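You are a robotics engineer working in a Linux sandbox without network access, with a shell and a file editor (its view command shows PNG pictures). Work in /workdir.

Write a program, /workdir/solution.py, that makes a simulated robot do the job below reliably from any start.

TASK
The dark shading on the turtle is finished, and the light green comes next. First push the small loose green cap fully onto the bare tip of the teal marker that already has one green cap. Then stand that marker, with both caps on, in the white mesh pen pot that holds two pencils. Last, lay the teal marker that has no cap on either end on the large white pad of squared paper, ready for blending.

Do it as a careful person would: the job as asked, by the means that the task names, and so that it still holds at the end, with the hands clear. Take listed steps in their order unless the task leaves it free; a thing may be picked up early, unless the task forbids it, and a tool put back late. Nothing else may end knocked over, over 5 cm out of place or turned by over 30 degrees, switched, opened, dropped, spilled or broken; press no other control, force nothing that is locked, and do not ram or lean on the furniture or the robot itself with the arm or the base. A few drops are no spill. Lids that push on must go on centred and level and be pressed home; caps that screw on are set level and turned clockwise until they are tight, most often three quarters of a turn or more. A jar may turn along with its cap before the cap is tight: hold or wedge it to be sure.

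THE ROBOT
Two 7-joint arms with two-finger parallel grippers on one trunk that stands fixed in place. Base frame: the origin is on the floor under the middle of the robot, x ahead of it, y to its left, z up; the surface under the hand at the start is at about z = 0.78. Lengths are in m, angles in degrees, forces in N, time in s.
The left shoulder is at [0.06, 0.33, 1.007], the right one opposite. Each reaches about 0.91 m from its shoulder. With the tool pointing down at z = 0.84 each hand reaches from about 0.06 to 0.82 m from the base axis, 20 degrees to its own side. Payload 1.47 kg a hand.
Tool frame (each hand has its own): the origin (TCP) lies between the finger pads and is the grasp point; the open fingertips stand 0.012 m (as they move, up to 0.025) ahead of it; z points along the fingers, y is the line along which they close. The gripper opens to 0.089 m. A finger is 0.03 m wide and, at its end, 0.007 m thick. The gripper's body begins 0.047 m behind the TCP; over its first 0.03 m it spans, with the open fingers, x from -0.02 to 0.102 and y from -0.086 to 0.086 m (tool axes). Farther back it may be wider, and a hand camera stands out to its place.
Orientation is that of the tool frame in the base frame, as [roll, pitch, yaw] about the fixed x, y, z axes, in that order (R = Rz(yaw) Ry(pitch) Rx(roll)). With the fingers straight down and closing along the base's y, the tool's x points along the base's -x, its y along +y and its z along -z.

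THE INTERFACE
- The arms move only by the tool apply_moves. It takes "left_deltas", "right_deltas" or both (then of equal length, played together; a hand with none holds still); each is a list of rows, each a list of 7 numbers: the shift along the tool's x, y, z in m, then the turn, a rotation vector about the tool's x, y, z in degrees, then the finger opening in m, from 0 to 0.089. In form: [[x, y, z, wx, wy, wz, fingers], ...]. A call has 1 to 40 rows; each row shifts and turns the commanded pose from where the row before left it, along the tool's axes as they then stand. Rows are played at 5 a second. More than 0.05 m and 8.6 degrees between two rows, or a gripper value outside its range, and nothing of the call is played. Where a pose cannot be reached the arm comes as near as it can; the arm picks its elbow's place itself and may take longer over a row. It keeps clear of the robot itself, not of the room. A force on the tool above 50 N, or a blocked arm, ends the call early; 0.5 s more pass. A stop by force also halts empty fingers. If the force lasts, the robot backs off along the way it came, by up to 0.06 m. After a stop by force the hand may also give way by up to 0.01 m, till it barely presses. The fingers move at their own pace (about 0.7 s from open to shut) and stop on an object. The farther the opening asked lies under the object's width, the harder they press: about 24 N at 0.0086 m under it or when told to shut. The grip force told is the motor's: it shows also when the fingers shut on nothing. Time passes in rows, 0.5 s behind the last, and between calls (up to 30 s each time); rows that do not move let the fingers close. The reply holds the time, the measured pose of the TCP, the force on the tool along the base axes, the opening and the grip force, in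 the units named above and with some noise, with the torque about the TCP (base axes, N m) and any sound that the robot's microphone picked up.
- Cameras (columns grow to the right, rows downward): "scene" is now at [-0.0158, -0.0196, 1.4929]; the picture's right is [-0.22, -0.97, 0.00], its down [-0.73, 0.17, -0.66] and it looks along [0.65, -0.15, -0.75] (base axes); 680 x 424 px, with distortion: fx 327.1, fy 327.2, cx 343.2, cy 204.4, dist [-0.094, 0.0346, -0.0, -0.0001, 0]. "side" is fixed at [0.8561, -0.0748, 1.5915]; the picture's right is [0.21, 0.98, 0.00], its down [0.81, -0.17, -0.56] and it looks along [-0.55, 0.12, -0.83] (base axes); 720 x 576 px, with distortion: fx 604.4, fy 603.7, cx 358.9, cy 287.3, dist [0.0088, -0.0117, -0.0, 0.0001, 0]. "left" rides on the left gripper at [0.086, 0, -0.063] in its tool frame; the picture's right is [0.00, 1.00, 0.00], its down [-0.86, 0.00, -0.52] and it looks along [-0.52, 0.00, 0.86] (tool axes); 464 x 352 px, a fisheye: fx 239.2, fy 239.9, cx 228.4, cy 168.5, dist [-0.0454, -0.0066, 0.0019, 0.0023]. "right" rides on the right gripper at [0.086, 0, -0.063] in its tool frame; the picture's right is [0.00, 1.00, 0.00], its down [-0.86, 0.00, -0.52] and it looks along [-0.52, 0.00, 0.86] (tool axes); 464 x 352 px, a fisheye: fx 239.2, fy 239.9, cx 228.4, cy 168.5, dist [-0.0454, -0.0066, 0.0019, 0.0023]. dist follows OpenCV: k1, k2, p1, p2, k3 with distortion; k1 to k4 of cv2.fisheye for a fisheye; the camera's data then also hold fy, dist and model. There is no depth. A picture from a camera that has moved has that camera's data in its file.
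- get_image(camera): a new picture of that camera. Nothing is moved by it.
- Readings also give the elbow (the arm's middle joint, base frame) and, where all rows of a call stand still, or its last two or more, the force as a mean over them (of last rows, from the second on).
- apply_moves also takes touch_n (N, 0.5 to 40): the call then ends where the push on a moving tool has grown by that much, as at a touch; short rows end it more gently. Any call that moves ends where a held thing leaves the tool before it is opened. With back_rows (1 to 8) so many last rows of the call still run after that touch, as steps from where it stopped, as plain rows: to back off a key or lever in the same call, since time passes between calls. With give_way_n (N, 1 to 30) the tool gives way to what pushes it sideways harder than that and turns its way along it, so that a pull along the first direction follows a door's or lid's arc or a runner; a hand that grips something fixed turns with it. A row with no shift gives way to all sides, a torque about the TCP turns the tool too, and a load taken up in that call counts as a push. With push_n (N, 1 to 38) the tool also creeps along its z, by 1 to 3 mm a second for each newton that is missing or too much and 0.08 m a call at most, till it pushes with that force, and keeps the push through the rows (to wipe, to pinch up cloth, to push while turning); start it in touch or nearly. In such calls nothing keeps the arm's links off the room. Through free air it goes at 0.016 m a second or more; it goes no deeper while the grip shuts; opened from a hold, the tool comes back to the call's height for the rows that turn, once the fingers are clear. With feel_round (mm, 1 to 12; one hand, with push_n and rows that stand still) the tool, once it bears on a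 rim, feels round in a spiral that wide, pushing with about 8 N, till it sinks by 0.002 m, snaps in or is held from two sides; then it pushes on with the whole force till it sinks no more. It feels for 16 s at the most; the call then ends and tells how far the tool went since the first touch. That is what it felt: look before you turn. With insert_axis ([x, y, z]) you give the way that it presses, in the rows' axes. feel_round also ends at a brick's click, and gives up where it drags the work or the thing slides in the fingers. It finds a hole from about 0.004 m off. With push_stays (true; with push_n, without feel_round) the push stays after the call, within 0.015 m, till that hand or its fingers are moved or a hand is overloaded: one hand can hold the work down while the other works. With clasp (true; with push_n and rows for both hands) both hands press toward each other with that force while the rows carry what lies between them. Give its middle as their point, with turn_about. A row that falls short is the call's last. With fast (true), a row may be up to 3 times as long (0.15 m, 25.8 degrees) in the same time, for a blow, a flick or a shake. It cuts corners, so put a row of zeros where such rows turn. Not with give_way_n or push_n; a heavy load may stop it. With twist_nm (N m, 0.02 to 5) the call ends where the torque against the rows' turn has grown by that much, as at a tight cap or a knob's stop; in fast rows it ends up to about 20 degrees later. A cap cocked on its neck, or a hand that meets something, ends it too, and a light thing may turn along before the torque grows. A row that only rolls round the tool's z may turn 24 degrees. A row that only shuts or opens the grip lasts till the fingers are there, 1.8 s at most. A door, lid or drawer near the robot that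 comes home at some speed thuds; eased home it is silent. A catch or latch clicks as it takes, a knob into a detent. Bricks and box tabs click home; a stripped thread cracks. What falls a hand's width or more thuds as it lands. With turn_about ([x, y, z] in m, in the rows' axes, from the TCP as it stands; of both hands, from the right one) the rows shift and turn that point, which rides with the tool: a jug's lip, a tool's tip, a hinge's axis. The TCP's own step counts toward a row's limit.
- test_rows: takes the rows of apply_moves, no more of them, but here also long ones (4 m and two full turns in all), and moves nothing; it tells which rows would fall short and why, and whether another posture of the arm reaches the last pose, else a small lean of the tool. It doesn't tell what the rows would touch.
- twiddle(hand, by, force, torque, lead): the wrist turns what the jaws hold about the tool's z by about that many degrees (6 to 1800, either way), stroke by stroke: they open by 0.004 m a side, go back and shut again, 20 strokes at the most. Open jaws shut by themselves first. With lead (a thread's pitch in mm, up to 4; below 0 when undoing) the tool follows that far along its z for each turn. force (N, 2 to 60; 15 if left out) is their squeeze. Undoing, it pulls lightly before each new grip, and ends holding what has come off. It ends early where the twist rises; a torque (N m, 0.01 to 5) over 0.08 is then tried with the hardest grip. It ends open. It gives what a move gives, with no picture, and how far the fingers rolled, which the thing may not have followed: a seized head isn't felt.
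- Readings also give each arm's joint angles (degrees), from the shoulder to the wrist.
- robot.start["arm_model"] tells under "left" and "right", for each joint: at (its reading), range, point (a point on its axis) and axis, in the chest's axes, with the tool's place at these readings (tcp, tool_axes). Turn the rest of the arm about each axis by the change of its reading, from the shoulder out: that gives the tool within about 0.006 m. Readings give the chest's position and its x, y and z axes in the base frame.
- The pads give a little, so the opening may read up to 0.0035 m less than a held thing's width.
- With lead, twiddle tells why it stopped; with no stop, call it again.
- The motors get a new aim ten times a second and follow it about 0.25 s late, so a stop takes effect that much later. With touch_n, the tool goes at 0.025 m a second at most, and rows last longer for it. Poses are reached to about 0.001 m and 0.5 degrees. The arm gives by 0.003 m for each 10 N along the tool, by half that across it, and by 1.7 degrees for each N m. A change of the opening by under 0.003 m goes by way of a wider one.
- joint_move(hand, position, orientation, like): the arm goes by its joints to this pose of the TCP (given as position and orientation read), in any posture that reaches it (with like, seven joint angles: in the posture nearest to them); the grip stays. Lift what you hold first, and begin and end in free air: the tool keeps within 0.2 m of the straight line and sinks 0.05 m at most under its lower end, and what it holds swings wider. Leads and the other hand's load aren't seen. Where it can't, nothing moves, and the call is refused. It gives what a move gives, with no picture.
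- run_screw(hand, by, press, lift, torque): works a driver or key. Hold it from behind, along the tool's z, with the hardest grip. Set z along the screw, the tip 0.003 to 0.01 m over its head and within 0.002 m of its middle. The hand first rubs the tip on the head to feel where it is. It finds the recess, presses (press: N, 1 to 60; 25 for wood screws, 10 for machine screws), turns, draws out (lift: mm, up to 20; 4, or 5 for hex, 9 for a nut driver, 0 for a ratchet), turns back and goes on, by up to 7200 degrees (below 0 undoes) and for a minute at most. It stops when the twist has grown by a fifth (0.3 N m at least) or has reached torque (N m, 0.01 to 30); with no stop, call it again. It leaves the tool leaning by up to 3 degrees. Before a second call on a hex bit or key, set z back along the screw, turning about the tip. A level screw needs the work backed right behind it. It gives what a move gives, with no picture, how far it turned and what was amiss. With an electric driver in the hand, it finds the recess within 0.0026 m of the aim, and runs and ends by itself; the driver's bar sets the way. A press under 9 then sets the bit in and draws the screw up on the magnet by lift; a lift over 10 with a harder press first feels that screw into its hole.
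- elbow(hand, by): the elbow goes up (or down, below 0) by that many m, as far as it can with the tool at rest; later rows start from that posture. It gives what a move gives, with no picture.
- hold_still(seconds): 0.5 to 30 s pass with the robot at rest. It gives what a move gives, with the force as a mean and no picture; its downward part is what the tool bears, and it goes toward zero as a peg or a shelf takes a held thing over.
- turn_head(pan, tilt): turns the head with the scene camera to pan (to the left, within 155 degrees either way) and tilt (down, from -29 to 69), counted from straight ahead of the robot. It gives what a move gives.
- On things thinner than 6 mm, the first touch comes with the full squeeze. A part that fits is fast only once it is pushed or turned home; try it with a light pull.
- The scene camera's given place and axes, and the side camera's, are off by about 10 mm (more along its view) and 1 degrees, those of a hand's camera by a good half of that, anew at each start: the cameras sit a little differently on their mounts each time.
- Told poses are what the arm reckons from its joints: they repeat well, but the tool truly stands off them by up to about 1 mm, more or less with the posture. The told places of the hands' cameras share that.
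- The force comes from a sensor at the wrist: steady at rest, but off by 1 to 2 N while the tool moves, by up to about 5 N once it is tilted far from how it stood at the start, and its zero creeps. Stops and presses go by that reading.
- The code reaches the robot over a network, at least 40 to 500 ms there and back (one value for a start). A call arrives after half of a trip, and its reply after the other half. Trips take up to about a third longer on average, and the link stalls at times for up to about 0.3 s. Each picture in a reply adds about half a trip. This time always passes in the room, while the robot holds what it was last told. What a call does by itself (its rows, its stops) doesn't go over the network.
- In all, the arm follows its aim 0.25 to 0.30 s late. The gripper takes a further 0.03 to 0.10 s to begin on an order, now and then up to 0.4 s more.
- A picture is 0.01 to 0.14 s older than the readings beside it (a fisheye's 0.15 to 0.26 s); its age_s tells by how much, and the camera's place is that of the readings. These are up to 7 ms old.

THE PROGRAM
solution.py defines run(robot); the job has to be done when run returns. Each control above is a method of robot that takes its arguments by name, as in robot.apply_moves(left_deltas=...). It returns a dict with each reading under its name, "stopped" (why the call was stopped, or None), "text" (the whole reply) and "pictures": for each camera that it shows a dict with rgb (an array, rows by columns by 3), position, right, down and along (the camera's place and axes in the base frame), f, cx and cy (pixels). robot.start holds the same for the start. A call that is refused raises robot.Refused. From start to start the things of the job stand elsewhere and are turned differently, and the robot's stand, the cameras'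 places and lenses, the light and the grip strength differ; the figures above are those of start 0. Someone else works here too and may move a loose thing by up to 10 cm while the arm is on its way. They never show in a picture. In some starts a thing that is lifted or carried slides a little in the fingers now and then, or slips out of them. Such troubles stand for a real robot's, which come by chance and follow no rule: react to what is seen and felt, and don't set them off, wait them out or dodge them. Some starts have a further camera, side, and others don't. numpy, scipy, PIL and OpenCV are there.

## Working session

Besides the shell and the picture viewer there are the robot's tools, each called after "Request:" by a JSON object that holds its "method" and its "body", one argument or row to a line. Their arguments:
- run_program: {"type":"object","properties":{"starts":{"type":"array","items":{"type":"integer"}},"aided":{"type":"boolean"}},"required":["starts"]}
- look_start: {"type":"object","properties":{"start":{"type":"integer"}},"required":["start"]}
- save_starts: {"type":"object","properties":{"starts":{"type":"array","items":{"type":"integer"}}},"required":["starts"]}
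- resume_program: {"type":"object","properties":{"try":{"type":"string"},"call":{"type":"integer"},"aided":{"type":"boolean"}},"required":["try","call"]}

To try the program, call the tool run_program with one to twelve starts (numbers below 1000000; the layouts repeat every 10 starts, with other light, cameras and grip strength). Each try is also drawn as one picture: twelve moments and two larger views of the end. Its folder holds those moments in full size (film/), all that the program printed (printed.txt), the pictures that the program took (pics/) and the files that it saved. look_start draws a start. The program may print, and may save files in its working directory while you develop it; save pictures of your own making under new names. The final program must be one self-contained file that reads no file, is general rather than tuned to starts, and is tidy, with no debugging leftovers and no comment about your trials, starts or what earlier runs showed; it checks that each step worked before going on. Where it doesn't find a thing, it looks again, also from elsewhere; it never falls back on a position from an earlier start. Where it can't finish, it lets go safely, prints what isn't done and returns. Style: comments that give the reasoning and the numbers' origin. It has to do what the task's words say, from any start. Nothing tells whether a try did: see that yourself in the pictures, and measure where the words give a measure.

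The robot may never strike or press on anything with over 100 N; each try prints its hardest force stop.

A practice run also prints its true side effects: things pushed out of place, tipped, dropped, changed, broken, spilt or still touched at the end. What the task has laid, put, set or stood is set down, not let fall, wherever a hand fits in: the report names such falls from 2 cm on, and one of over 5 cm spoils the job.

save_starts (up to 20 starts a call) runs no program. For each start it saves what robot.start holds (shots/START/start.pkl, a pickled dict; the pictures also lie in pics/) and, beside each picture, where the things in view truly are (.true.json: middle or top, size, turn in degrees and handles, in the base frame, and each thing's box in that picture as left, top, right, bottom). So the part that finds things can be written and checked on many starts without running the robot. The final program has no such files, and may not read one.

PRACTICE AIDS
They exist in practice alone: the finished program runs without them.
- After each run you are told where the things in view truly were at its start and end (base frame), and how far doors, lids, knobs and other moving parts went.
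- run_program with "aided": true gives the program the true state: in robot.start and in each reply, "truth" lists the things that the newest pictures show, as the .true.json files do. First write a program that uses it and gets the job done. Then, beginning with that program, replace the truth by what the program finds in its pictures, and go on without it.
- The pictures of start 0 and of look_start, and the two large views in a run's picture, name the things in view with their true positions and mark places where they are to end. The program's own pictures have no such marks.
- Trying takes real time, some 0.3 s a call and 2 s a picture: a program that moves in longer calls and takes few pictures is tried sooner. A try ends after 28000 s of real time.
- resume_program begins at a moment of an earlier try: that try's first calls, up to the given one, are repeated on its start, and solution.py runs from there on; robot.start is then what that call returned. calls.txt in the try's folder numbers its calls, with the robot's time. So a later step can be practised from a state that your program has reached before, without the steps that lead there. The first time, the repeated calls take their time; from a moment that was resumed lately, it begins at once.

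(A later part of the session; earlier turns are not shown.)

```bash
cd /workdir && cat src/c_things.py src/d_see.py
```

```text
# ---------------------------------------------------------------- the things and how they look
# Sizes were measured in calibrated close-up pictures. A marker's z axis points to its brush tip
# from the shoulder of its barrel. A cap's points from its mouth to its closed end, so a cap that
# is fully on has the same pose as its marker.

HALF = 0.0066  # barrel and caps are rounded squares, twice this across
CAP_LENGTH, BARREL_LENGTH, TIP_LENGTH = 0.035, 0.089, 0.029
POT_RADIUS, POT_HEIGHT, POT_FLOOR = 0.0395, 0.0973, 0.004  # to the middle of the rim's 4 mm wire
PENCIL_LENGTH, PENCIL_RADIUS = 0.172, 0.004
PAD_SIDE, PAD_HEIGHT = 0.188, 0.004
CARD_LENGTH, CARD_WIDTH, TURTLE = 0.208, 0.066, 0.06  # the green shell is this far from the card's middle
WORK_AREA = (0.2, -0.6), (0.84, 0.6)  # from the table's front edge to the end of the arms' reach

# Parts of a pen-like thing: (from z, to z, half width there, half width here, colour).
CAP_PARTS = [(0, CAP_LENGTH, HALF, HALF, GREEN)]
BARREL = [(-BARREL_LENGTH, 0, HALF, HALF, TEAL)]
BRUSH_END = [(0, 0.012, 0.0047, 0.0047, TEAL), (0.012, 0.019, 0.0047, 0.0027, TEAL), (0.019, TIP_LENGTH, 0.0027, 0.0006, GREEN)]
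FINE_END = [(-0.115, -0.108, 0.001, 0.0025, GREEN), (-0.108, -0.103, 0.0025, 0.0047, TEAL), (-0.103, -BARREL_LENGTH, 0.0047, 0.0047, TEAL)]
FINE_CAP = [(-BARREL_LENGTH - CAP_LENGTH, -BARREL_LENGTH, HALF, HALF, GREEN)]


def on_section(direction, half):
    """Points of a pen's section |x|^p + |y|^p = half^p: a rounded square (p = 4), but round (p = 2) toward the tips."""
    p = np.where(half < HALF, 2, 4)
    return direction * half / np.sum(np.abs(direction) ** p, -1, keepdims=True) ** (1 / p)


def spots_of(colour, view, z, step, spread=2):
    """The points of a level grid over the work area where the picture has this colour within spread steps."""
    points = Chart(*WORK_AREA, z, step).points
    return points[ndimage.maximum_filter(view.sample(points, view.colours)[..., colour], spread) > 0.4]


def mean_in_sight(values, shown, least=1):
    """The mean of the values in sight along the last axis; thinned with zeros if fewer than least are."""
    return np.sum(values * shown, -1) / np.maximum(np.sum(shown, -1), least)


class Thing:
    """Something of the job. Each kind offers guesses(), a stack of poses at which a picture might show
    it, which are good to play degrees; score(), how well the picture bears each out, from 0 to about 1, where
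    sure is above what anything else on the table reaches; and study(), to take in the details."""
    middle = np.zeros(3)

    def __init__(self, name):
        self.name = name
        self.pose = None  # while its place isn't known
        self.last = None  # its pose before that, unless it fell
        self.clue = None  # where its middle was last, or where the head's camera saw it
        self.views = []  # the last pictures that showed it, since it was last touched
        self.clear = True  # whether these showed its details

    def own_balls(self):
        """Balls that cover what of it stands in a hand's way, in its own axes."""
        return np.zeros((0, 4))

    def balls(self):
        """The same in the base frame. While its place is in doubt, the hands keep off where it was."""
        T = self.last if self.pose is None else self.pose
        return np.zeros((0, 4)) if T is None else move_balls(T, self.own_balls())

    def lose(self):
        if self.pose is not None:
            self.pose, self.last, self.clue, self.views = None, self.pose, apply(self.pose, self.middle), []


class Pen(Thing):
    """A marker."""
    play, sure = 4, 0.45

    def __init__(self, name, parts):
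        super().__init__(name)
        self.parts = parts

    @property
    def ends(self):
        return self.parts[0][0], self.parts[-1][1]

    @property
    def middle(self):
        return EZ * np.mean(self.ends)

    def own_balls(self):
        low, high = self.ends
        z = np.linspace(low + HALF, high - HALF, int((high - low) / 0.012) + 1)
        return np.column_stack([0 * z, 0 * z, z, 0 * z + HALF])

    def profile(self, z):
        """Half widths and colours at these places along it."""
        start, end, wide, narrow, colour = np.array(self.parts)[np.searchsorted([part[1] for part in self.parts[:-1]], z)].T
        return wide + (narrow - wide) * (z - start) / (end - start), colour.astype(int)

    def lying(self, spots, yaws):
        return planar(spots, yaws) @ frame([0, 0, 0], EX, EY) @ shift(-self.middle)

    def guesses(self, view, table):
        poses = self.lying(spots_of(TEAL, view, table + HALF, 0.004), np.arange(0, 360, 6))
        z = np.linspace(*self.ends, 10)[1:-1]
        spine = view.sample(apply(poses, np.outer(z, EZ)), view.colours)[:, np.arange(len(z)), self.profile(z)[1]]
        return poses[spine.mean(1) > 0.35]

    def outline(self, poses, view):
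        """Its outline in a view, for a stack of poses: the points and the way outward at each, in its own
        axes, then their colours and which of them belong to its two ends."""
        eye = np.einsum("nij,ni->nj", poses[:, :3, :3], view.pose[:3, 3] - poses[:, :3, 3])[:, None]
        near = unit(eye * [1, 1, 0])
        across = np.cross(EZ, near)
        points, outward, colours = [], [], []
        z = np.linspace(self.ends[0] + 0.002, self.ends[1] - 0.002, 32)
        half, colour = self.profile(z)
        for way in (1, -1):
            normal = unit(way * across + near * HALF / np.linalg.norm(eye[..., :2], axis=-1, keepdims=True))
            # The line of sight grazes a rounded square toward the cube root of its normal.
            points.append(on_section(np.where(half[:, None] < HALF, normal, np.cbrt(normal)), half[:, None]) + np.outer(z, EZ))
            outward.append(normal + 0 * points[-1])
            colours.append(colour)
        seams = [(part[1], 1) for part, after in zip(self.parts, self.parts[1:]) if part[4] != after[4]]
        spread = np.linspace(-0.6, 0.6, 5)[:, None]
        for z, way in [(self.ends[0], -1), (self.ends[1], 1)] + seams:
            half, colour = self.profile(np.full(len(spread), z))
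            # An end whose face is in sight has its outline on the far side.
            facing = (z in self.ends) & ((eye[..., 2:] - z) * way > 0)
            points.append(on_section(np.where(facing, -near, near) + across * spread, half[:, None]) + z * EZ)
            outward.append(way * unit(np.cross(eye - points[-1], across)))
            colours.append(colour)
        piece = np.repeat(np.arange(len(colours)), [len(colour) for colour in colours])
        return np.hstack(points), np.hstack(outward), np.hstack(colours), (piece == 2) | (piece == 3)

    def score(self, poses, view, alone=True):
        """Its colours have to show inside its outline and to stop there. Each quarter of its length has
        to fit and nothing may go on beyond its ends, or one marker or cap would pass for the other;
        but not so where it isn't alone: in fingers or in the pot."""
        points, outward, colour, end = self.outline(poses, view)
        rim = apply(poses, points)
        pixels = view.project(rim)
        step = view.project(apply(poses, points + outward * 0.001)) - pixels  # for 1 mm
        blur, index = unit(step), np.arange(len(colour))
        half = self.profile(points[0, :, 2])[0]
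        fit = gloss = goes_on = 0
        for margin in (0.5, 1.5, 3.5):  # mm: wide margins find it, narrow ones place it
            inside = pick(view.colours, pixels - np.minimum(margin, half[:, None] * 1000) * step - 0.5 * blur)
            outside = pick(view.colours, pixels + margin * step + 1.5 * blur)
            fit += inside[:, index, colour] * (1 - outside[:, index, colour]) / 3
            gloss += inside[..., WHITE] / 3
            goes_on += outside[:, end][..., [TEAL, GREEN]].max(-1).mean(1) / 3
        # A point counts for the length of outline it stands for; thin tips blur away and count less.
        weight = np.linalg.norm(np.gradient(pixels, axis=1), axis=-1)
        weight = np.minimum(weight, 2 * np.median(weight, 1, keepdims=True) + 1) * half / HALF
        # Gloss turns the plastic white, which speaks neither for it nor against it.
        seen = weight * view.shows(rim + unit(view.pose[:3, 3] - rim) * 0.003) * (1 - 0.8 * gloss)
        fit = np.minimum(fit / (1 - 0.8 * gloss), 1)
        whole = mean_in_sight(fit, seen, weight.sum(1) * (0.7 if alone else 0.15) + 1)
        if not alone:
            return whole
        quarter = np.minimum(np.interp(points[0, :, 2], self.ends, [0, 4]).astype(int), 3) == np.arange(4)[:, None]
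        doubt = 0.15 * weight @ quarter.T + 0.1
        quarters = ((fit * seen) @ quarter.T + 0.7 * whole[:, None] * doubt) / (seen @ quarter.T + doubt)
        return (whole + quarters.min(1)) / 2 * (1 - goes_on)

    def study(self, view):
        """Places it exactly. Its height stays: one picture tells that worse than the table does."""
        play = [0.004, 0.004, 0.0001, 0.001, 0.001, np.radians(self.play)]
        self.pose, = fit_outlines([(self, shift(apply(self.pose, self.middle)), play)], [view])


class Cap(Pen):
    """A loose cap, which may stand or lie."""
    play, sure = 24, 0.68

    def __init__(self, name):
        super().__init__(name, CAP_PARTS)

    def guesses(self, view, table):
        return np.concatenate([self.lying(spots_of(GREEN, view, table + HALF, 0.004), np.arange(0, 180, 20)),
                               planar(spots_of(GREEN, view, table + CAP_LENGTH / 2, 0.004, 5), [0]) @ shift(-self.middle)])

    def score(self, poses, view, alone=True):
        """Lying against the turtle's shell it loses part of its outline. It makes up for that by being
        green from end to end, for which the shell alone is 6 mm too short."""
        core = (heading(np.arange(0, 360, 90))[:, None] * 0.0045 + np.outer(np.linspace(0.002, CAP_LENGTH - 0.002, 8), EZ)).reshape(-1, 3)
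        solid = ramp(view.sample(apply(poses, core), view.colours)[..., GREEN].mean(1), 0.9, 0.97)
        return super().score(poses, view, alone) * (1 + 0.25 * solid * (np.abs(poses[:, 2, 2]) < 0.1) * alone)

    def grooves(self, view):
        """How much darker thin lines are where its three grooves belong, 22 to 28 mm from the mouth,
        than at the other end. Grooves give 0.01 to 0.1, plain plastic about 0.001."""
        near = unit(apply(inverse(self.pose), view.pose[:3, 3]) * [1, 1, 0])
        z = np.linspace(0, CAP_LENGTH, 141)
        skin = on_section(near + np.cross(EZ, near) * np.linspace(-0.6, 0.6, 9)[:, None], HALF)[:, None] + np.outer(z, EZ)
        lines = ndimage.black_tophat(log_colour(view.sample(apply(self.pose, skin)))[..., 2].mean(0), 13)
        return (lines - lines[::-1])[(z > 0.0205) & (z < 0.0295)].mean()

    def twist(self, view):
        """By how many degrees a cap that stands is turned from its pose; fingers would jam on its corners.
        Of a ring just outside its flats, only the four corners are green both at its top and at its foot."""
        angles = np.arange(0, 360, 5)
        rings = heading(angles)[:, None, None] * np.linspace(HALF, 0.009, 9)[:, None, None] + np.outer(self.ends, EZ)
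        green = view.sample(apply(self.pose, rings), view.colours)[..., GREEN].min(2).mean(1)
        return np.angle(-green @ np.exp(4j * np.radians(angles)), deg=True) / 4

    def study(self, view):
        """Its outline is the same from both ends; the grooves tell them apart. Seen steeply, as on a cap
        that stands, they may not show at all, but a cap hardly ever comes to stand mouth up."""
        super().study(view)
        if abs(self.pose[2, 2]) > 0.7:
            self.pose = self.pose @ turn(EZ, self.twist(view))
        evidence = sum(map(self.grooves, self.views)) + 0.02 * self.pose[2, 2]
        self.clear = abs(evidence) > 0.008
        if evidence < 0:
            self.pose = self.pose @ shift(EZ * CAP_LENGTH) @ turn(EY, 180)


class Pot(Thing):
    """The pen pot: its pose is on the table under its middle, its pencils are pairs of end points in its axes."""
    middle, play, sure = EZ * POT_HEIGHT / 2, 0, 0.45
    pencils = ()

    def own_balls(self):
        ring = heading(np.arange(0, 360, 12)) * POT_RADIUS
        wall = np.concatenate([ring + EZ * z for z in POT_HEIGHT * np.array([1, 0.7, 0.4, 0.1])])
        parts = [np.insert(wall, 3, 0.002, 1)]
        parts += [np.insert(np.linspace(*ends, 22), 3, PENCIL_RADIUS, 1) for ends in self.pencils]
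        return np.concatenate(parts)

    def guesses(self, view, table):
        return planar(spots_of(WHITE, view, table, 0.004, 11), [0])

    def score(self, poses, view):
        """The mesh hardly shows; the rim is a white ring and the foot a white disc."""
        ring = heading(np.arange(0, 360, 10))

        def white(radius, z):
            return view.sample(apply(poses, ring * radius + EZ * z), view.colours)[..., WHITE]

        def band(z, values):
            return mean_in_sight(values, view.shows(apply(poses, ring * POT_RADIUS + EZ * z)), 24)

        rim = white(POT_RADIUS, POT_HEIGHT) - (white(POT_RADIUS + 0.005, POT_HEIGHT) + white(POT_RADIUS - 0.005, POT_HEIGHT)) / 2
        foot = white(POT_RADIUS - 0.001, 0.009) - white(POT_RADIUS + 0.006, 0.006)  # its wall is 9 mm high
        return np.sqrt(np.maximum(band(POT_HEIGHT, rim), 0) * np.maximum(band(0, foot), 0))

    def study(self, view):
        """Finds the red and the green pencil, which lean side by side from the floor's edge over the
        opposite rim. Keeps what it knew if they don't show well."""
        reach = POT_RADIUS - 0.0045 - PENCIL_RADIUS
        offsets, yaws = np.arange(-0.016, 0.0161, 0.002), np.arange(0, 360, 3)
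        chord = np.sqrt(reach ** 2 - offsets ** 2)
        feet = np.column_stack([-chord, offsets, 0 * chord + POT_FLOOR + PENCIL_RADIUS])
        slopes = unit(np.column_stack([2 * chord, 0 * chord, POT_HEIGHT - feet[:, 2]]))
        # The mesh pales their lower parts, and their upper ends are sharpened.
        points = feet[:, None] + slopes[:, None] * np.linspace(0.04, PENCIL_LENGTH - 0.025, 16)[:, None]
        points = apply(self.pose @ planar([np.zeros(3)], yaws), points.reshape(-1, 3)).reshape(len(yaws), len(offsets), -1, 3)
        across = np.cross(unit(points - view.pose[:3, 3]), unit(points[:, :, -1:] - points[:, :, :1]))
        stripes = [view.sample(points + unit(across) * by, view.colours) for by in (-0.002, 0.002, -0.008, 0.008)]
        # A pencil that points at the camera would fit any speck of its colour, so its seen length counts too.
        fit = (stripes[0] + stripes[1]) / 2 * (1 - (stripes[2] + stripes[3]) / 2) * ramp(np.linalg.norm(across, axis=-1, keepdims=True), 0, 0.6)
        fit = np.array([mean_in_sight(fit[..., colour], view.shows(points), 12) for colour in (RED, GREEN)])
        # Seen from the side, the offset across the pot hardly shows; small ones are likelier.
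        fit -= 300 * offsets ** 2
        both = fit.max(2).sum(0)
        self.clear = both.max() > 0.6
        if self.clear:
            spin = turn(EZ, yaws[both.argmax()])
            self.pencils = [apply(spin, [feet[i], feet[i] + slopes[i] * PENCIL_LENGTH]) for i in fit[:, both.argmax()].argmax(1)]


def border(length, width):
    """Points round a level rectangle, and the way outward at each."""
    steps = np.linspace(-0.46, 0.46, 10)[:, None]
    sides = [(out, np.cross(EZ, out)) for out in (EX, EY, -EX, -EY)]
    return (np.vstack([(out / 2 + along * steps) * [length, width, 0] for out, along in sides]),
            np.repeat([out for out, _ in sides], len(steps), 0))


def paper_edge(view, poses, points, outward, creamier):
    """How well each point lies on the edge of white paper, which may lie on other paper that is
    less creamy (creamier = 1) or more so (-1); pad and card differ by 0.04 in log(R / B)."""
    pixels = [view.project(apply(poses, points + outward * way)) for way in (-1, 1)]
    white = [pick(view.colours, at)[..., WHITE] for at in pixels]
    cream = [log_colour(pick(view.rgb, at)) @ [1, -1, 0] for at in pixels]
    return white[0] * np.maximum(1 - white[1], 0.6 * ramp(creamier * (cream[0] - cream[1]), 0.01, 0.04))


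class Pad(Thing):
    """The pad: its pose is at the middle of its top, card is the pose of the turtle card in its axes."""
    play, sure = 5, 0.6
    card = None

    def guesses(self, view, table):
        return planar(spots_of(WHITE, view, table + PAD_HEIGHT, 0.012, 5), np.arange(0, 90, 10))

    def score(self, poses, view):
        """A white square of its size, with the turtle on it and with wood or creamier card round it."""
        points, outward = border(PAD_SIDE, PAD_SIDE)
        # Wide margins find it, narrow ones place it.
        edge = np.mean([paper_edge(view, poses, points, outward * margin, -1) for margin in (0.003, 0.007, 0.013)], 0)
        edge *= view.sample(apply(poses, points * 0.7), view.colours)[..., WHITE]
        face = apply(poses, Chart((-0.08, -0.08), (0.08, 0.08), 0, 0.02).points.reshape(-1, 3))
        turtle = view.sample(face, view.colours)[..., GREEN].max(1)
        return mean_in_sight(edge, view.shows(apply(poses, points)), 30) * (0.7 + 0.3 * (turtle > 0.5))

    def study(self, view):
        """Finds the card by the turtle's shell and by its edges, in the best of the last pictures."""
        points, outward = border(CARD_LENGTH, CARD_WIDTH)
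        ring = heading(np.arange(0, 360, 30))

        def score(poses, view):
            green = [view.sample(apply(poses, EX * TURTLE + ring * radius), view.colours)[..., GREEN].mean(1) for radius in (0.01, 0.019)]
            edge = paper_edge(view, poses, points, outward * 0.004, 1) + view.sample(apply(poses, points * 0.9), view.colours)[..., WHITE]
            return (green[0] - green[1]) * mean_in_sight(edge / 2, view.shows(apply(poses, points)), 36)

        best, self.card = 0.3, None
        for view in self.views:
            shells = spots_of(GREEN, view, self.pose[2, 3], 0.005)
            poses = planar(shells[np.linalg.norm(shells - self.pose[:3, 3], axis=1) < PAD_SIDE * 0.7], np.arange(0, 360, 5)) @ shift(-EX * TURTLE)
            if len(poses):
                fit, T = climb(lambda stack: score(stack, view), poses[score(poses, view).argmax()], self.middle, EZ, 0.004, 3)
                if fit > best:
                    best, self.card = fit, inverse(self.pose) @ T
        self.clear = self.card is not None


# ---------------------------------------------------------------- finding things in pictures

def locate(thing, view, table, near=None, reach=0.15):
    """The few likeliest poses of a thing on the table, if need be only within reach of a point, as
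    (score, support, pose), the best first. Support is what the pictures before this one add to it."""
    def support(poses):
        return sum(0.5 * thing.score(poses, earlier) / len(thing.views) for earlier in thing.views)

    def both(poses):
        return thing.score(poses, view) + support(poses)

    poses = thing.guesses(view, table)
    if thing.pose is not None:
        poses = np.concatenate([poses, [thing.pose]])
    if near is not None:
        poses = poses[np.linalg.norm((apply(poses, [thing.middle])[:, 0] - near)[:, :2], axis=1) < reach]
    middles = apply(poses, [thing.middle])[:, 0]
    scores = np.concatenate([[]] + [thing.score(poses[i:i + 2000], view) for i in range(0, len(poses), 2000)])
    found = []
    while len(found) < 6 and scores.max(initial=0) > 0.15:
        i = scores.argmax()
        alike = (np.linalg.norm(middles - middles[i], axis=1) < 0.03) & (poses[:, :3, 2] @ poses[i, :3, 2] > 0.5)
        starts = poses[np.argsort(-scores * alike)[:min(100, alike.sum())]]
        total, T = climb(both, starts[both(starts).argmax()], thing.middle, EZ, 0.004, thing.play)
        own = thing.score(T[None], view)[0]
        found.append((own, total - own, T))
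        scores[alike] = 0
    return sorted(found, key=lambda option: -option[0] - option[1])


def edges_near(pen, T, view, reach):
    """Where the picture has the edges of a pen that is about at pose T, to a quarter of a pixel: the
    points of its outline that have one within reach pixels, the edges' pixels and the way outward."""
    points, outward, colour, _ = pen.outline(T[None], view)
    rim = apply(T, points[0])
    pixels = view.project(rim)
    normal = unit(view.project(apply(T, points[0] + outward[0] * 0.001)) - pixels)
    offsets = np.arange(-reach, reach + 0.1, 0.25)

    def across(image, by):
        return pick(image, pixels[:, None] + normal[:, None] * (offsets + by)[:, None])

    # The colour classes tell which edge is the pen's; the steepest change of the plain picture tells where it is.
    inside, outside = (across(view.colours, by)[np.arange(len(colour)), :, colour] for by in (-1.5, 2.5))
    merit = np.linalg.norm(across(view.rgb, 0.7) - across(view.rgb, -0.7), axis=-1) * np.minimum(2 * inside, 1) * (1 - outside)
    best = merit.argmax(1)
    good = (merit.max(1) > 8) & (best > 0) & (best < len(offsets) - 1) & view.shows(rim + unit(view.pose[:3, 3] - rim) * 0.003)
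    good &= pen.profile(points[0, :, 2])[0] > 0.0012  # the very tips blur away and would seem too short
    return points[0, good], (pixels + normal * offsets[best, None])[good], normal[good]


def fit_outlines(pens, views, reach=6):
    """Poses that lay the outlines of pens exactly on the edges in the views, which are up to reach pixels
    away. Each comes as (pen, some axes, how far it is likely to be shifted along and turned about these)."""
    # After calibration each view may still be off by 0.4 mm and 0.1 degrees, and blur moves its edges by up to half a pixel.
    spread = np.concatenate([play for *_, play in pens] + [[0.0004] * 3 + [0.002] * 3 + [0.4]] * len(views))
    x = np.zeros(len(spread))

    def poses(x):
        return [axes @ nudge(x[6 * i:]) @ inverse(axes) @ pen.pose for i, (pen, axes, _) in enumerate(pens)]

    def misses(x):
        Ts, slack, found = poses(x), x[6 * len(pens):].reshape(-1, 7), []
        for (i, k), (points, pixels, normal) in zip(pairs, edges):
            T = views[k].pose @ nudge(slack[k]) @ inverse(views[k].pose) @ Ts[i]
            found.append(np.sum((views[k].project(apply(T, points)) - pixels) * normal, 1) + slack[k, 6])
        return np.concatenate(found)

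    pairs = list(itertools.product(range(len(pens)), range(len(views))))
    for pixels in np.geomspace(reach, 2, 7):
        edges = [edges_near(pens[i][0], poses(x)[i], views[k], pixels) for i, k in pairs]
        x = robust_fit(lambda v: misses(v) / (0.3 * pixels), x, spread, 1, 3)
    return poses(x)
```

```bash
cd /workdir && cat src/e_arm.py
```

```text
# ---------------------------------------------------------------- hands and their moves

FINGERTIP = 0.0255  # how far the ends of nearly shut fingers stand ahead of the TCP
# Finger openings: to travel and look, to come down round a pen with 10 mm to spare a side, and to let go of one.
OPEN, GAPE, AJAR = 0.06, 0.034, 0.025
EASY_POSTURE = [45, -15, -30, 110, -5, 70, -100]  # elbow up and a little outward
ROW_SHIFT, ROW_TURN = 0.035, 8  # brisk, yet under the limits of a row
CLUTTER = 0.025  # stamps and boxes are lower than this; they aren't looked for but passed over
TALL = 0.175  # the pencils, and a marker that stands in the pot, are lower than this


class Mishap(Exception):
    """A step went wrong in a way that a fresh look and another go may mend."""


def line(start, goal, step=ROW_SHIFT):
    """Poses one row apart from start (left out) to goal."""
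    far, angle = difference(start, goal)
    count = int(max(far / step, angle / ROW_TURN)) + 1
    spin = Rotation.from_matrix(start[:3, :3].T @ goal[:3, :3]).as_rotvec()
    return [shift((goal - start)[:3, 3] * s) @ start @ nudge([0, 0, 0, *spin * s]) for s in np.arange(1, count + 1) / count]


def crowding(room):
    """A cost for passing near things: none from 0.025 m on, unbearable under 0.003 m."""
    return np.where(room < 0.003, np.inf, 4 * np.maximum(0, 1 - room / 0.025) ** 2)


def gripper_balls(opening):
    """Balls that cover a gripper, its camera and its wrist, in the tool's axes."""
    balls = [(0.09, 0, -0.075, 0.033), (0.06, 0, -0.105, 0.025), (0, 0, -0.18, 0.05), (0, 0, -0.24, 0.055)]
    for side in (1, -1):
        y = side * opening / 2
        balls += [(x, y + side * 0.004, z, 0.0045) for x in (-0.011, 0, 0.011) for z in (0.021, 0.011, 0)]
        balls += [(0, y + side * 0.008, -0.014, 0.016), (0, y + side * 0.02, -0.034, 0.018),
                  (0, y * 0.7 + side * 0.032, -0.058, 0.02), (0, side * 0.022, -0.098, 0.042), (0, side * 0.015, -0.135, 0.045)]
    return np.array(balls)


def gripper_screens(T, width):
    """Boxes round the body, the fingers and their links of a gripper at pose T, for View."""
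    screens = [(T, (-0.042, -0.05, -0.35), (0.042, 0.05, -0.048))]
    for side in (1, -1):
        y = side * width / 2
        screens += [(T, (-0.015, y, -0.014), (0.015, y + side * 0.012, FINGERTIP)),
                    (T, (-0.019, y + side * 0.004, -0.04), (0.019, y + side * 0.03, -0.014)),
                    (T, (-0.019, side * 0.006, -0.08), (0.019, y + side * 0.045, -0.035))]
    return screens


class Hand:
    """One arm with its gripper and its camera."""

    def __init__(self, name, start):
        self.name, self.side = name, 1 if name == "left" else -1
        self.chain = Chain(start["arm_model"][name], pose(np.transpose(start["chest axes"]), start["chest position"]))
        self.opening = OPEN  # as last asked for
        self.mount, self.tint = np.eye(4), None  # of its camera
        self.load, self.hold = None, None  # the thing held, and its pose in the tool's axes
        self.tangled = False  # whether it has just fallen short, so that its posture needs seeing to
        self.missed = []  # all poses that it has fallen short of
        # Beside the head camera's view of the table, above everything on it, and with the wrist mid-range.
        self.rest = downward([0.30, self.side * 0.58, 1.05], self.side * 70)
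        self.read(start)

    def read(self, reply):
        angles = Rotation.from_euler("xyz", reply[self.name + "_orientation"], degrees=True)
        self.pose = pose(angles.as_matrix(), reply[self.name + "_position"])
        self.joints = np.array(reply[self.name + "_joint angles"])
        self.width = reply[self.name + "_gripper_width"]
        if self.load:
            self.load.pose = self.pose @ self.hold

    def own_balls(self):
        """Balls that cover the gripper and its load, in the tool's axes."""
        if not self.load:
            return gripper_balls(self.opening)
        return np.vstack([gripper_balls(2 * HALF), move_balls(self.hold, self.load.own_balls())])

    def arm_balls(self, poses):
        """Balls along the arm for each of these tool poses; two arms can't come nearer than 0.13 m."""
        points = self.chain.forward(np.radians(self.chain.solve(poses, self.joints)[0]))[1]
        centres = np.hstack([np.linspace(points[:, 0], points[:, 3], 4, False, axis=1), np.linspace(points[:, 3], points[:, 4], 7, axis=1)])
        return np.insert(centres, 3, 0.065, 2)

    def balls(self, poses):
        return np.hstack([move_balls(poses, self.own_balls()), self.arm_balls(poses)])

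    def swivel(self):
        """By how many degrees the elbow is swung away from straight above the line from shoulder to wrist."""
        shoulder, elbow, wrist = self.chain.forward(np.radians([self.joints]))[1][0, [0, 3, 4]]
        return np.degrees(np.arccos(unit(np.cross(wrist - shoulder, elbow - shoulder)) @ unit(np.cross(wrist - shoulder, EZ))))

    def strain(self, poses):
        return self.chain.solve(poses, self.joints)[1]


class Rig:
    """The robot: keeps its readings, moves its hands round the known things, takes pictures."""

    def __init__(self, robot, things):
        self.robot, self.things = robot, things
        self.hands = [Hand(name, robot.start) for name in ("left", "right")]
        self.table = 0.78  # as told; calibration measures it
        # The x amid the things as they are first found. Loads are handled about there, so that what
        # falls and rolls stays clear of the table's front edge and of the clutter at the back.
        self.middle = None
        self.heard = ""  # all sounds so far
        self.mishaps = 0  # since a step last worked

    def other(self, hand):
        return self.hands[1 - self.hands.index(hand)]

    def hand_with(self, thing):
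        return next((hand for hand in self.hands if hand.load is thing), None)

    def call(self, control, **arguments):
        try:
            reply = getattr(self.robot, control)(**arguments)
        except self.robot.Refused as refusal:
            raise Mishap(f"{control} was refused: {refusal}")
        self.heard += str(reply.get("heard", ""))
        for hand in self.hands:
            hand.read(reply)
        # Fingers that were told to shut come together when what they held is gone.
        lost = [hand for hand in self.hands if hand.load and hand.width < HALF]
        names = " and ".join(hand.load.name for hand in lost)
        for hand in lost:
            fallen, hand.load = hand.load, None
            fallen.lose()
            fallen.last = None
        if lost:
            raise Mishap(f"{names} slipped out of the fingers")
        return reply

    def look(self, hand, loads=False):
        """A view from the hand's camera. Held things count as screens, unless they are what is looked at."""
        screens = []
        for each in self.hands:
            screens += gripper_screens(each.pose, each.width)
            if each.load and not loads:
                low, high = each.load.ends
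                screens.append((each.load.pose, (-0.01, -0.01, low - 0.004), (0.01, 0.01, high + 0.004)))
        return View(self.robot.get_image(camera=hand.name)["pictures"][hand.name], hand.mount, hand.tint, screens)

    def play(self, paths, step=ROW_SHIFT, **options):
        """Takes hands through lists of poses, together. Tells whether that was stopped on the way."""
        rows = {}
        for hand, path in paths.items():
            poses = [hand.pose]
            for goal in path:
                poses += line(poses[-1], goal, step) if not np.allclose(poses[-1], goal) else []
            moves = [inverse(A) @ B for A, B in zip(poses, poses[1:])]
            rows[hand] = [[*D[:3, 3], *Rotation.from_matrix(D[:3, :3]).as_rotvec(degrees=True)] for D in moves]
        # Two still rows outlast the arm's lag and a picture's age.
        count = max(map(len, rows.values())) + 2
        for first in range(0, count, 40):
            deltas = {hand.name + "_deltas": [[*map(float, row), hand.opening] for row in (own + [[0] * 6] * count)[first:min(first + 40, count)]]
                      for hand, own in rows.items()}
            if self.call("apply_moves", **deltas, **options)["stopped"]:
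                return True
        return False

    def move(self, paths, step=ROW_SHIFT):
        """The same through free air, where each hand has to arrive."""
        stopped = self.play(paths, step)
        for hand, path in paths.items():
            far, angle = difference(hand.pose, path[-1])
            if stopped or far > 0.005 or angle > 3:
                hand.tangled = self.other(hand).tangled = True
                hand.missed.append(path[-1])
                raise Mishap(f"the {hand.name} hand didn't get where it should")

    def feel(self, hand, path, force):
        """Creeps along a path; tells whether the hand met something. Rows of 2 mm keep that gentle."""
        return self.play({hand: path}, step=0.002, touch_n=force)

    def set_fingers(self, hand, opening):
        hand.opening = opening
        self.call("apply_moves", **{hand.name + "_deltas": [[0] * 6 + [opening]] * 3})

    def obstacles(self, *but):
        """The balls of the things that stand or lie on the table."""
        return np.vstack([thing.balls() for thing in self.things if not self.hand_with(thing) and thing not in but])

    def unknown(self):
        """How high things may stand whose places aren't known."""
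        return TALL if any(isinstance(thing, Pot) and thing.pose is None for thing in self.things) else CLUTTER

    def effort(self, hand, poses):
        """The cost of each pose to the arm. The pose it has already is the cheapest, so that a fresh look
        doesn't overturn a plan. So that no plan is tried for ever, poses that it has fallen short of cost
        more, and with each mishap the liking shifts at random."""
        poses = np.asarray(poses)
        joints, cost = hand.chain.solve(poses, hand.joints)
        scale = np.array([1, 1, 1, 20])  # 0.02 m weigh as much as 15 degrees
        here, *missed = [np.minimum(np.linalg.norm((poses - T)[:, :3] * scale, axis=(1, 2)), 1) for T in [hand.pose] + hand.missed]
        cost += here + np.abs(joints - hand.joints).max(1) / 300 + sum(3 * (1 - apart) for apart in missed)
        whim = np.sin(np.sum(poses[:, :3] * scale * np.random.default_rng(self.mishaps).normal(size=(3, 4)), axis=(1, 2)))
        return cost + min(0.15 * self.mishaps, 0.6) * whim

    def route(self, hand, goal):
        """A path to goal, and how tight it is: 0 with all the room wanted, 1 within 6 mm of something."""
        other, own = self.other(hand), hand.own_balls()
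        others = np.vstack([self.obstacles(), other.balls([other.pose])[0]])

        def room(poses):
            stack = move_balls(poses, own)
            return np.minimum(gaps(stack, others), lowest(stack) - self.table - CLUTTER).min()

        # The tool's attitude follows the joints on their way, so that the wrist never winds past its end.
        joints, far = hand.chain.solve([goal], hand.joints)[0][0], difference(hand.pose, goal)[0]
        count = int(max(np.abs(joints - hand.joints).max() / 7, far / 0.03)) + 2
        swing = hand.chain.forward(np.radians(np.linspace(hand.joints, joints, count)))[0]
        tops = []
        for T in (hand.pose, goal):
            rises = np.arange(0, 0.4, 0.02)
            tops.append(T[2, 3] + rises[np.isfinite(hand.strain([shift(EZ * (rise + 0.02)) @ T for rise in rises]))].max(initial=0))
        wanted, options = min(0.025, room([hand.pose, goal]) - 0.002), []
        # A load goes as low as it safely can, so it hasn't far to fall; an empty hand that goes far stays high.
        hang = max(T[2, 3] - lowest(move_balls(T, own)) for T in (hand.pose, goal))
        least = hang + (self.unknown() if hand.load else TALL) if far > 0.1 else 0
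        for height in self.table + np.arange(min(least, 0.38), 0.39, 0.04):
            A, B = [shift(EZ * max(0, min(height, top) - T[2, 3])) @ T for T, top in zip((hand.pose, goal), tops)]
            across = [pose(T[:3, :3], at) for T, at in zip(swing, np.linspace(A[:3, 3], B[:3, 3], count))]
            path = line(hand.pose, A) + across[1:-1] + [B] + line(B, goal)
            options.append((max(wanted - room(path), 0), height, path))
        short, _, path = min(options, key=lambda option: option[:2])
        return path, short / max(wanted - 0.006, 0.002)

    def follow(self, hand, path):
        """A long move. Turns of the tool swing the elbow aside and that adds up, so it is raised again."""
        self.move({hand: path})
        if hand.swivel() > 25:
            self.call("elbow", hand=hand.name, by=0.3)

    def go(self, hand, goal, spare=0.05):
        """Takes a hand to goal, after taking the other away if the arms would come nearer than spare."""
        path, tight = self.route(hand, goal)
        other = self.other(hand)
        beside = gaps(hand.balls([hand.pose] + path), other.balls([other.pose])[0])
        if beside.min() < min(spare, beside[0] - 0.003) or tight > (1 if other.load else 0.2):
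            self.withdraw(other)
            path, tight = self.route(hand, goal)
        if tight > 1:
            raise Mishap(f"there is no clear way for the {hand.name} hand")
        self.follow(hand, path)

    def withdraw(self, hand):
        """Takes a hand to its own side: to rest if it is empty, else to some free place low over the table."""
        if hand.load:
            poses = [downward([x, hand.side * 0.42, self.table + z], yaw)
                     for x, z, yaw in itertools.product((self.middle - 0.08, self.middle), np.arange(0.09, 0.4, 0.04), range(0, 360, 30))]
            stack = move_balls(poses, hand.own_balls())
            room = np.minimum(gaps(stack, self.obstacles()) - 0.03, lowest(stack) - self.table - self.unknown())
            goal = poses[np.argmin(self.effort(hand, poses) + crowding(room) + 5 * lowest(stack))]
            return self.follow(hand, self.route(hand, goal)[0])
        hand.opening = OPEN
        if difference(hand.pose, hand.rest)[0] > 0.01 and self.play({hand: self.route(hand, hand.rest)[0]}):
            raise Mishap(f"the {hand.name} hand was stopped on its way to rest")
        # An arm's posture drifts as it works. Out here a move by the joints meets nothing and sets it right.
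        easy = hand.chain.solve([hand.rest], EASY_POSTURE)[0][0]
        if np.abs(easy - hand.joints).max() > 25:
            self.call("joint_move", hand=hand.name, position=hand.rest[:3, 3].tolist(), like=easy.tolist(),
                      orientation=Rotation.from_matrix(hand.rest[:3, :3]).as_euler("xyz", degrees=True).tolist())

    def untangle(self, hand):
        """Gives an arm that has fallen short an easier posture."""
        hand.tangled = False
        self.call("elbow", hand=hand.name, by=0.3)
        if not hand.load:
            self.withdraw(hand)
```

```bash
cd /workdir && cat src/f_find.py
```

```text
# ---------------------------------------------------------------- keeping track of the things

class Missing(Mishap):
    """A thing wasn't found anywhere on the table."""


def centred(hold):
    """A pen's pose in the tool's axes once the flat pads have squared it up and centred it."""
    T = frame(hold[:3, 3] * [1, 0, 1], hold[:3, 2] * [1, 0, 1], EY)
    return max((T @ turn(EZ, roll) for roll in (0, 90, 180, 270)), key=lambda T: T[:3, 1] @ hold[:3, 1])


class Finder:
    """Finds the things with the robot's cameras. The head's camera places them only to about 0.03 m
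    and gives clues; what counts is what a hand's camera sees from near by."""

    def __init__(self, rig):
        self.rig = rig
        self.viewpoints = []  # where a camera has stood in the present search

    def get_ready(self):
        """Takes first clues, and calibrates both hand cameras."""
        rig = self.rig
        rig.call("turn_head", pan=0, tilt=50)
        view = self.overview()
        for thing in rig.things:
            thing.clue = next(iter(self.likenesses(thing, view)), None)
        # Views of one stretch of table from places and angles far apart: (x, y, height, yaw, lean).
        spots = [(0.40, 0.40, 0.24, 60, (10, -15)), (0.42, 0.20, 0.24, 130, (20, 20)),
                 (0.56, 0.24, 0.22, 90, (-20, 10)), (0.52, 0.34, 0.22, 30, (-15, -10))]
        # A good calibration has 400 or more patches that agree; with far fewer, other wood is tried.
        for back in (0, 0.05):
            groups = [[] for _ in rig.hands]
            for x, y, height, yaw, (forward, outward) in spots:
                goals = {hand: downward([x - back, hand.side * y, rig.table + height], hand.side * yaw, (forward, hand.side * outward))
                         for hand in rig.hands}
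                rig.move({hand: rig.route(hand, goal)[0] for hand, goal in goals.items()})
                for hand, group in zip(rig.hands, groups):
                    group.append(rig.look(hand))
            mounts, table, agreed = calibrate(groups, rig.table)
            if agreed.min() > 100:
                break
        rig.table = table
        for hand, mount, group in zip(rig.hands, mounts, groups):
            hand.mount, hand.tint = mount, wood_tint(group, table)

    def overview(self):
        """The head camera's view, with the arms out of it."""
        for hand in self.rig.hands:
            self.rig.withdraw(hand)
        view = View(self.rig.robot.get_image(camera="scene")["pictures"]["scene"])
        view.tint = wood_tint([view], self.rig.table)
        return view

    def likenesses(self, thing, view):
        """The places where a view has something like the thing, the likeliest first."""
        return [apply(T, thing.middle) for fit, _, T in locate(thing, view, self.rig.table) if fit > 0.5 * thing.sure][:4]

    def mistaken(self, pen, T, fit, view):
        """Whether what fits a pen at pose T is rather one of the other pens, or a part of it."""
        for rival in self.rig.things:
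            if isinstance(rival, Pen) and rival is not pen and not self.rig.hand_with(rival):
                for other_fit, _, R in locate(rival, view, self.rig.table, apply(T, pen.middle), 0.08)[:1]:
                    overlap = gaps(move_balls([T], pen.own_balls()), move_balls(R, rival.own_balls()))[0] < -HALF
                    if overlap and other_fit / rival.sure > fit / pen.sure:
                        return True
        return False

    def sight(self, thing, view, near=None):
        """Looks for a thing in a view, near a point or else near where it was; tells whether it is there."""
        was = None if thing.pose is None else apply(thing.pose, thing.middle)
        for fit, support, T in locate(thing, view, self.rig.table, was if near is None else near):
            if fit < 0.7 * thing.sure or fit + support < thing.sure:
                continue
            anew = was is None or np.linalg.norm(apply(T, thing.middle) - was) > 0.012
            if anew and isinstance(thing, Pen) and self.mistaken(thing, T, fit, view):
                continue
            thing.pose, thing.views = T, ([] if anew else thing.views[-2:]) + [view]
            thing.study(view)
            return True
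        return False

    def find_again(self, thing, hand):
        """Checks from where a hand is that a thing hasn't gone; someone else works here too."""
        view = self.rig.look(hand)
        if not self.sight(thing, view):
            thing.lose()
        # The pot is the one tall thing that the hands work round, so any good view of it is used.
        for pot in self.rig.things:
            if isinstance(pot, Pot) and pot is not thing and pot.pose is not None and view.shows(apply(pot.pose, pot.middle)):
                self.sight(pot, view)
        return thing.pose is not None

    def still_there(self, pen, hand):
        """Whether a pen is where it was, now that the open fingers are round it and hide much of it."""
        view = self.rig.look(hand)
        T, = fit_outlines([(pen, shift(apply(pen.pose, pen.middle)), [0.002, 0.002, 0.001, 0.01, 0.01, 0.03])], [view], 10)
        return pen.score(T[None], view, alone=False)[0] > 0.4

    def look_over(self, point):
        """A view down on a point of the table from a side not yet tried, or None if no hand gets there."""
        rig, options = self.rig, []
        target = np.array([*point[:2], rig.table])
        for hand in rig.hands:
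            hand.opening = hand.opening if hand.load else OPEN
            outward = unit(target[:2] - hand.chain.points[0, :2])
            leans = np.repeat([0, 15, 30], 12)
            poses = np.array([downward(target, 30 * i, outward * lean) for i, lean in enumerate(leans)])
            poses[:, 2, 3] += rig.table + TALL + 0.01 - lowest(move_balls(poses, hand.own_balls()))
            # The middle of what the fingers leave of the picture is 18 degrees off the tool's z, seen from the camera's place.
            cameras, rays = apply(poses, [[0.086, 0, -0.063]])[:, 0], poses[:, :3, :3] @ unit([-0.325, 0, 1])
            distances = (rig.table - cameras[:, 2]) / rays[:, 2]
            moves = target - cameras - rays * distances[:, None]
            poses[:, :3, 3] += moves
            # A hand with a load had better keep still, but on its own side it would be in the other's way.
            in_the_way = bool(rig.other(hand).load) and target[1] * hand.side < -0.2
            cost = rig.effort(hand, poses) + 15 * distances + 3 * bool(hand.load) + 20 * in_the_way
            for seen in self.viewpoints:
                cost += 3 * np.exp(-np.sum((cameras + moves - seen) ** 2, 1) / 0.08 ** 2)
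            options.append((cost.min(), hand, poses[cost.argmin()]))
        cost, hand, goal = min(options, key=lambda option: option[0])
        if np.isinf(cost):
            return None
        rig.go(hand, goal)
        view = rig.look(hand)
        self.viewpoints.append(view.pose[:3, 3])
        return view

    def clues(self, thing):
        """Places to look at: where it was, what the head's camera suggests, then all the table in reach."""
        if thing.clue is not None:
            yield thing.clue
        yield from self.likenesses(thing, self.overview())
        for i, x in enumerate((0.5, 0.3, 0.7)):
            yield from (np.array([x, y, self.rig.table]) for y in np.linspace(0.45, -0.45, 6) * (-1) ** i)

    def need(self, thing):
        """Searches for a thing unless its place is known."""
        if thing.pose is not None:
            return
        self.viewpoints = []
        for point in self.clues(thing):
            # What shows only at the edge of a picture, or not in all its details, is looked at again.
            confirmed = False
            for _ in range(3):
                view = self.look_over(point)
                if view and self.sight(thing, view, point):
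                    looked_at, point = point, apply(thing.pose, thing.middle)
                    confirmed = np.linalg.norm((point - looked_at)[:2]) < 0.06
                if thing.pose is None or confirmed and thing.clear:
                    break
            if confirmed:
                return
            thing.pose, thing.views = None, []
        raise Missing(f"{thing.name} is nowhere to be seen")

    def measure_holds(self, hands, cameras=None):
        """Measures how these hands hold their loads, which can slide and swivel between the pads.
        Tells whether the pictures showed that."""
        views = [self.rig.look(hand, loads=True) for hand in cameras or hands]
        pads = [hand.pose @ shift(EZ * 0.015) for hand in hands]
        play = [0.003, 0.0007, 0.003, 0.005, 0.06, 0.005]

        def score(pen, poses):
            """Seen end on, a barrel is dark or grey with gloss, so the better view counts most."""
            scores = [pen.score(poses, view, alone=False) for view in views]
            return 0.7 * np.max(scores, 0) + 0.3 * np.mean(scores, 0)

        # The usual slides of a few mm and degrees are within the fit's reach; larger ones are searched for.
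        best, holds = 0.2, None
        for search in (False, True):
            for hand, axes in zip(hands, pads):
                pen = hand.load
                pen.pose = hand.pose @ centred(hand.hold)
                if search:
                    pivot = apply(inverse(pen.pose), axes[:3, 3])
                    pen.pose = climb(functools.partial(score, pen), pen.pose, pivot, axes[:3, 1], 0.016, 30, 13)[1]
            poses = fit_outlines([(hand.load, axes, play) for hand, axes in zip(hands, pads)], views, 8 if search else 25)
            fit = min(score(hand.load, T[None])[0] for hand, T in zip(hands, poses))
            if fit > best + 0.05:
                best, holds = fit, [inverse(hand.pose) @ T for hand, T in zip(hands, poses)]
            if best > 0.5:
                break
        for hand, hold in zip(hands, holds or [hand.hold for hand in hands]):
            hand.load.pose, hand.hold = hand.pose @ hold, hold
        return holds is not None

    def check_holds(self, hands):
        if not self.measure_holds(hands):
            raise Mishap("the pictures don't show how the fingers hold their load")

    def stands_in(self, marker, pot):
        """Takes fresh looks into the pot for the capped end of a marker that stands on its floor."""
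        top = Pen(marker.name, [(-0.025, 0, HALF, HALF, TEAL)] + CAP_PARTS)  # what shows above the rim

        def disc(step, z):
            points = Chart((-0.03, -0.03), (0.03, 0.03), z, step).points.reshape(-1, 3)
            return points[np.linalg.norm(points[:, :2], axis=1) < POT_RADIUS - HALF]

        stands = np.array([frame(foot, rim - foot, EY) for foot in disc(0.015, POT_FLOOR) for rim in disc(0.003, POT_HEIGHT)])
        pot.lose()
        self.need(pot)
        for again in range(3):
            view = again and self.look_over(pot.pose[:3, 3]) or pot.views[-1]
            poses = pot.pose @ stands @ shift(-EZ * marker.ends[0])
            top.pose = poses[top.score(poses, view, alone=False).argmax()]
            T, = fit_outlines([(top, top.pose, [0.003, 0.003, 0.002, 0.1, 0.1, 0.4])], [view])
            if top.score(T[None], view, alone=False)[0] > 0.45:
                marker.pose = T
                return True
        return False

    def lies_on(self, marker, pad):
        """Takes a fresh look at the pad; tells whether both ends of the marker are over it."""
        pad.lose()
        self.need(pad)
        if not self.sight(marker, pad.views[-1]):
            marker.lose()
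            self.need(marker)
        return np.abs(apply(inverse(pad.pose) @ marker.pose, np.outer(marker.ends, EZ))[:, :2]).max() < PAD_SIDE / 2
```

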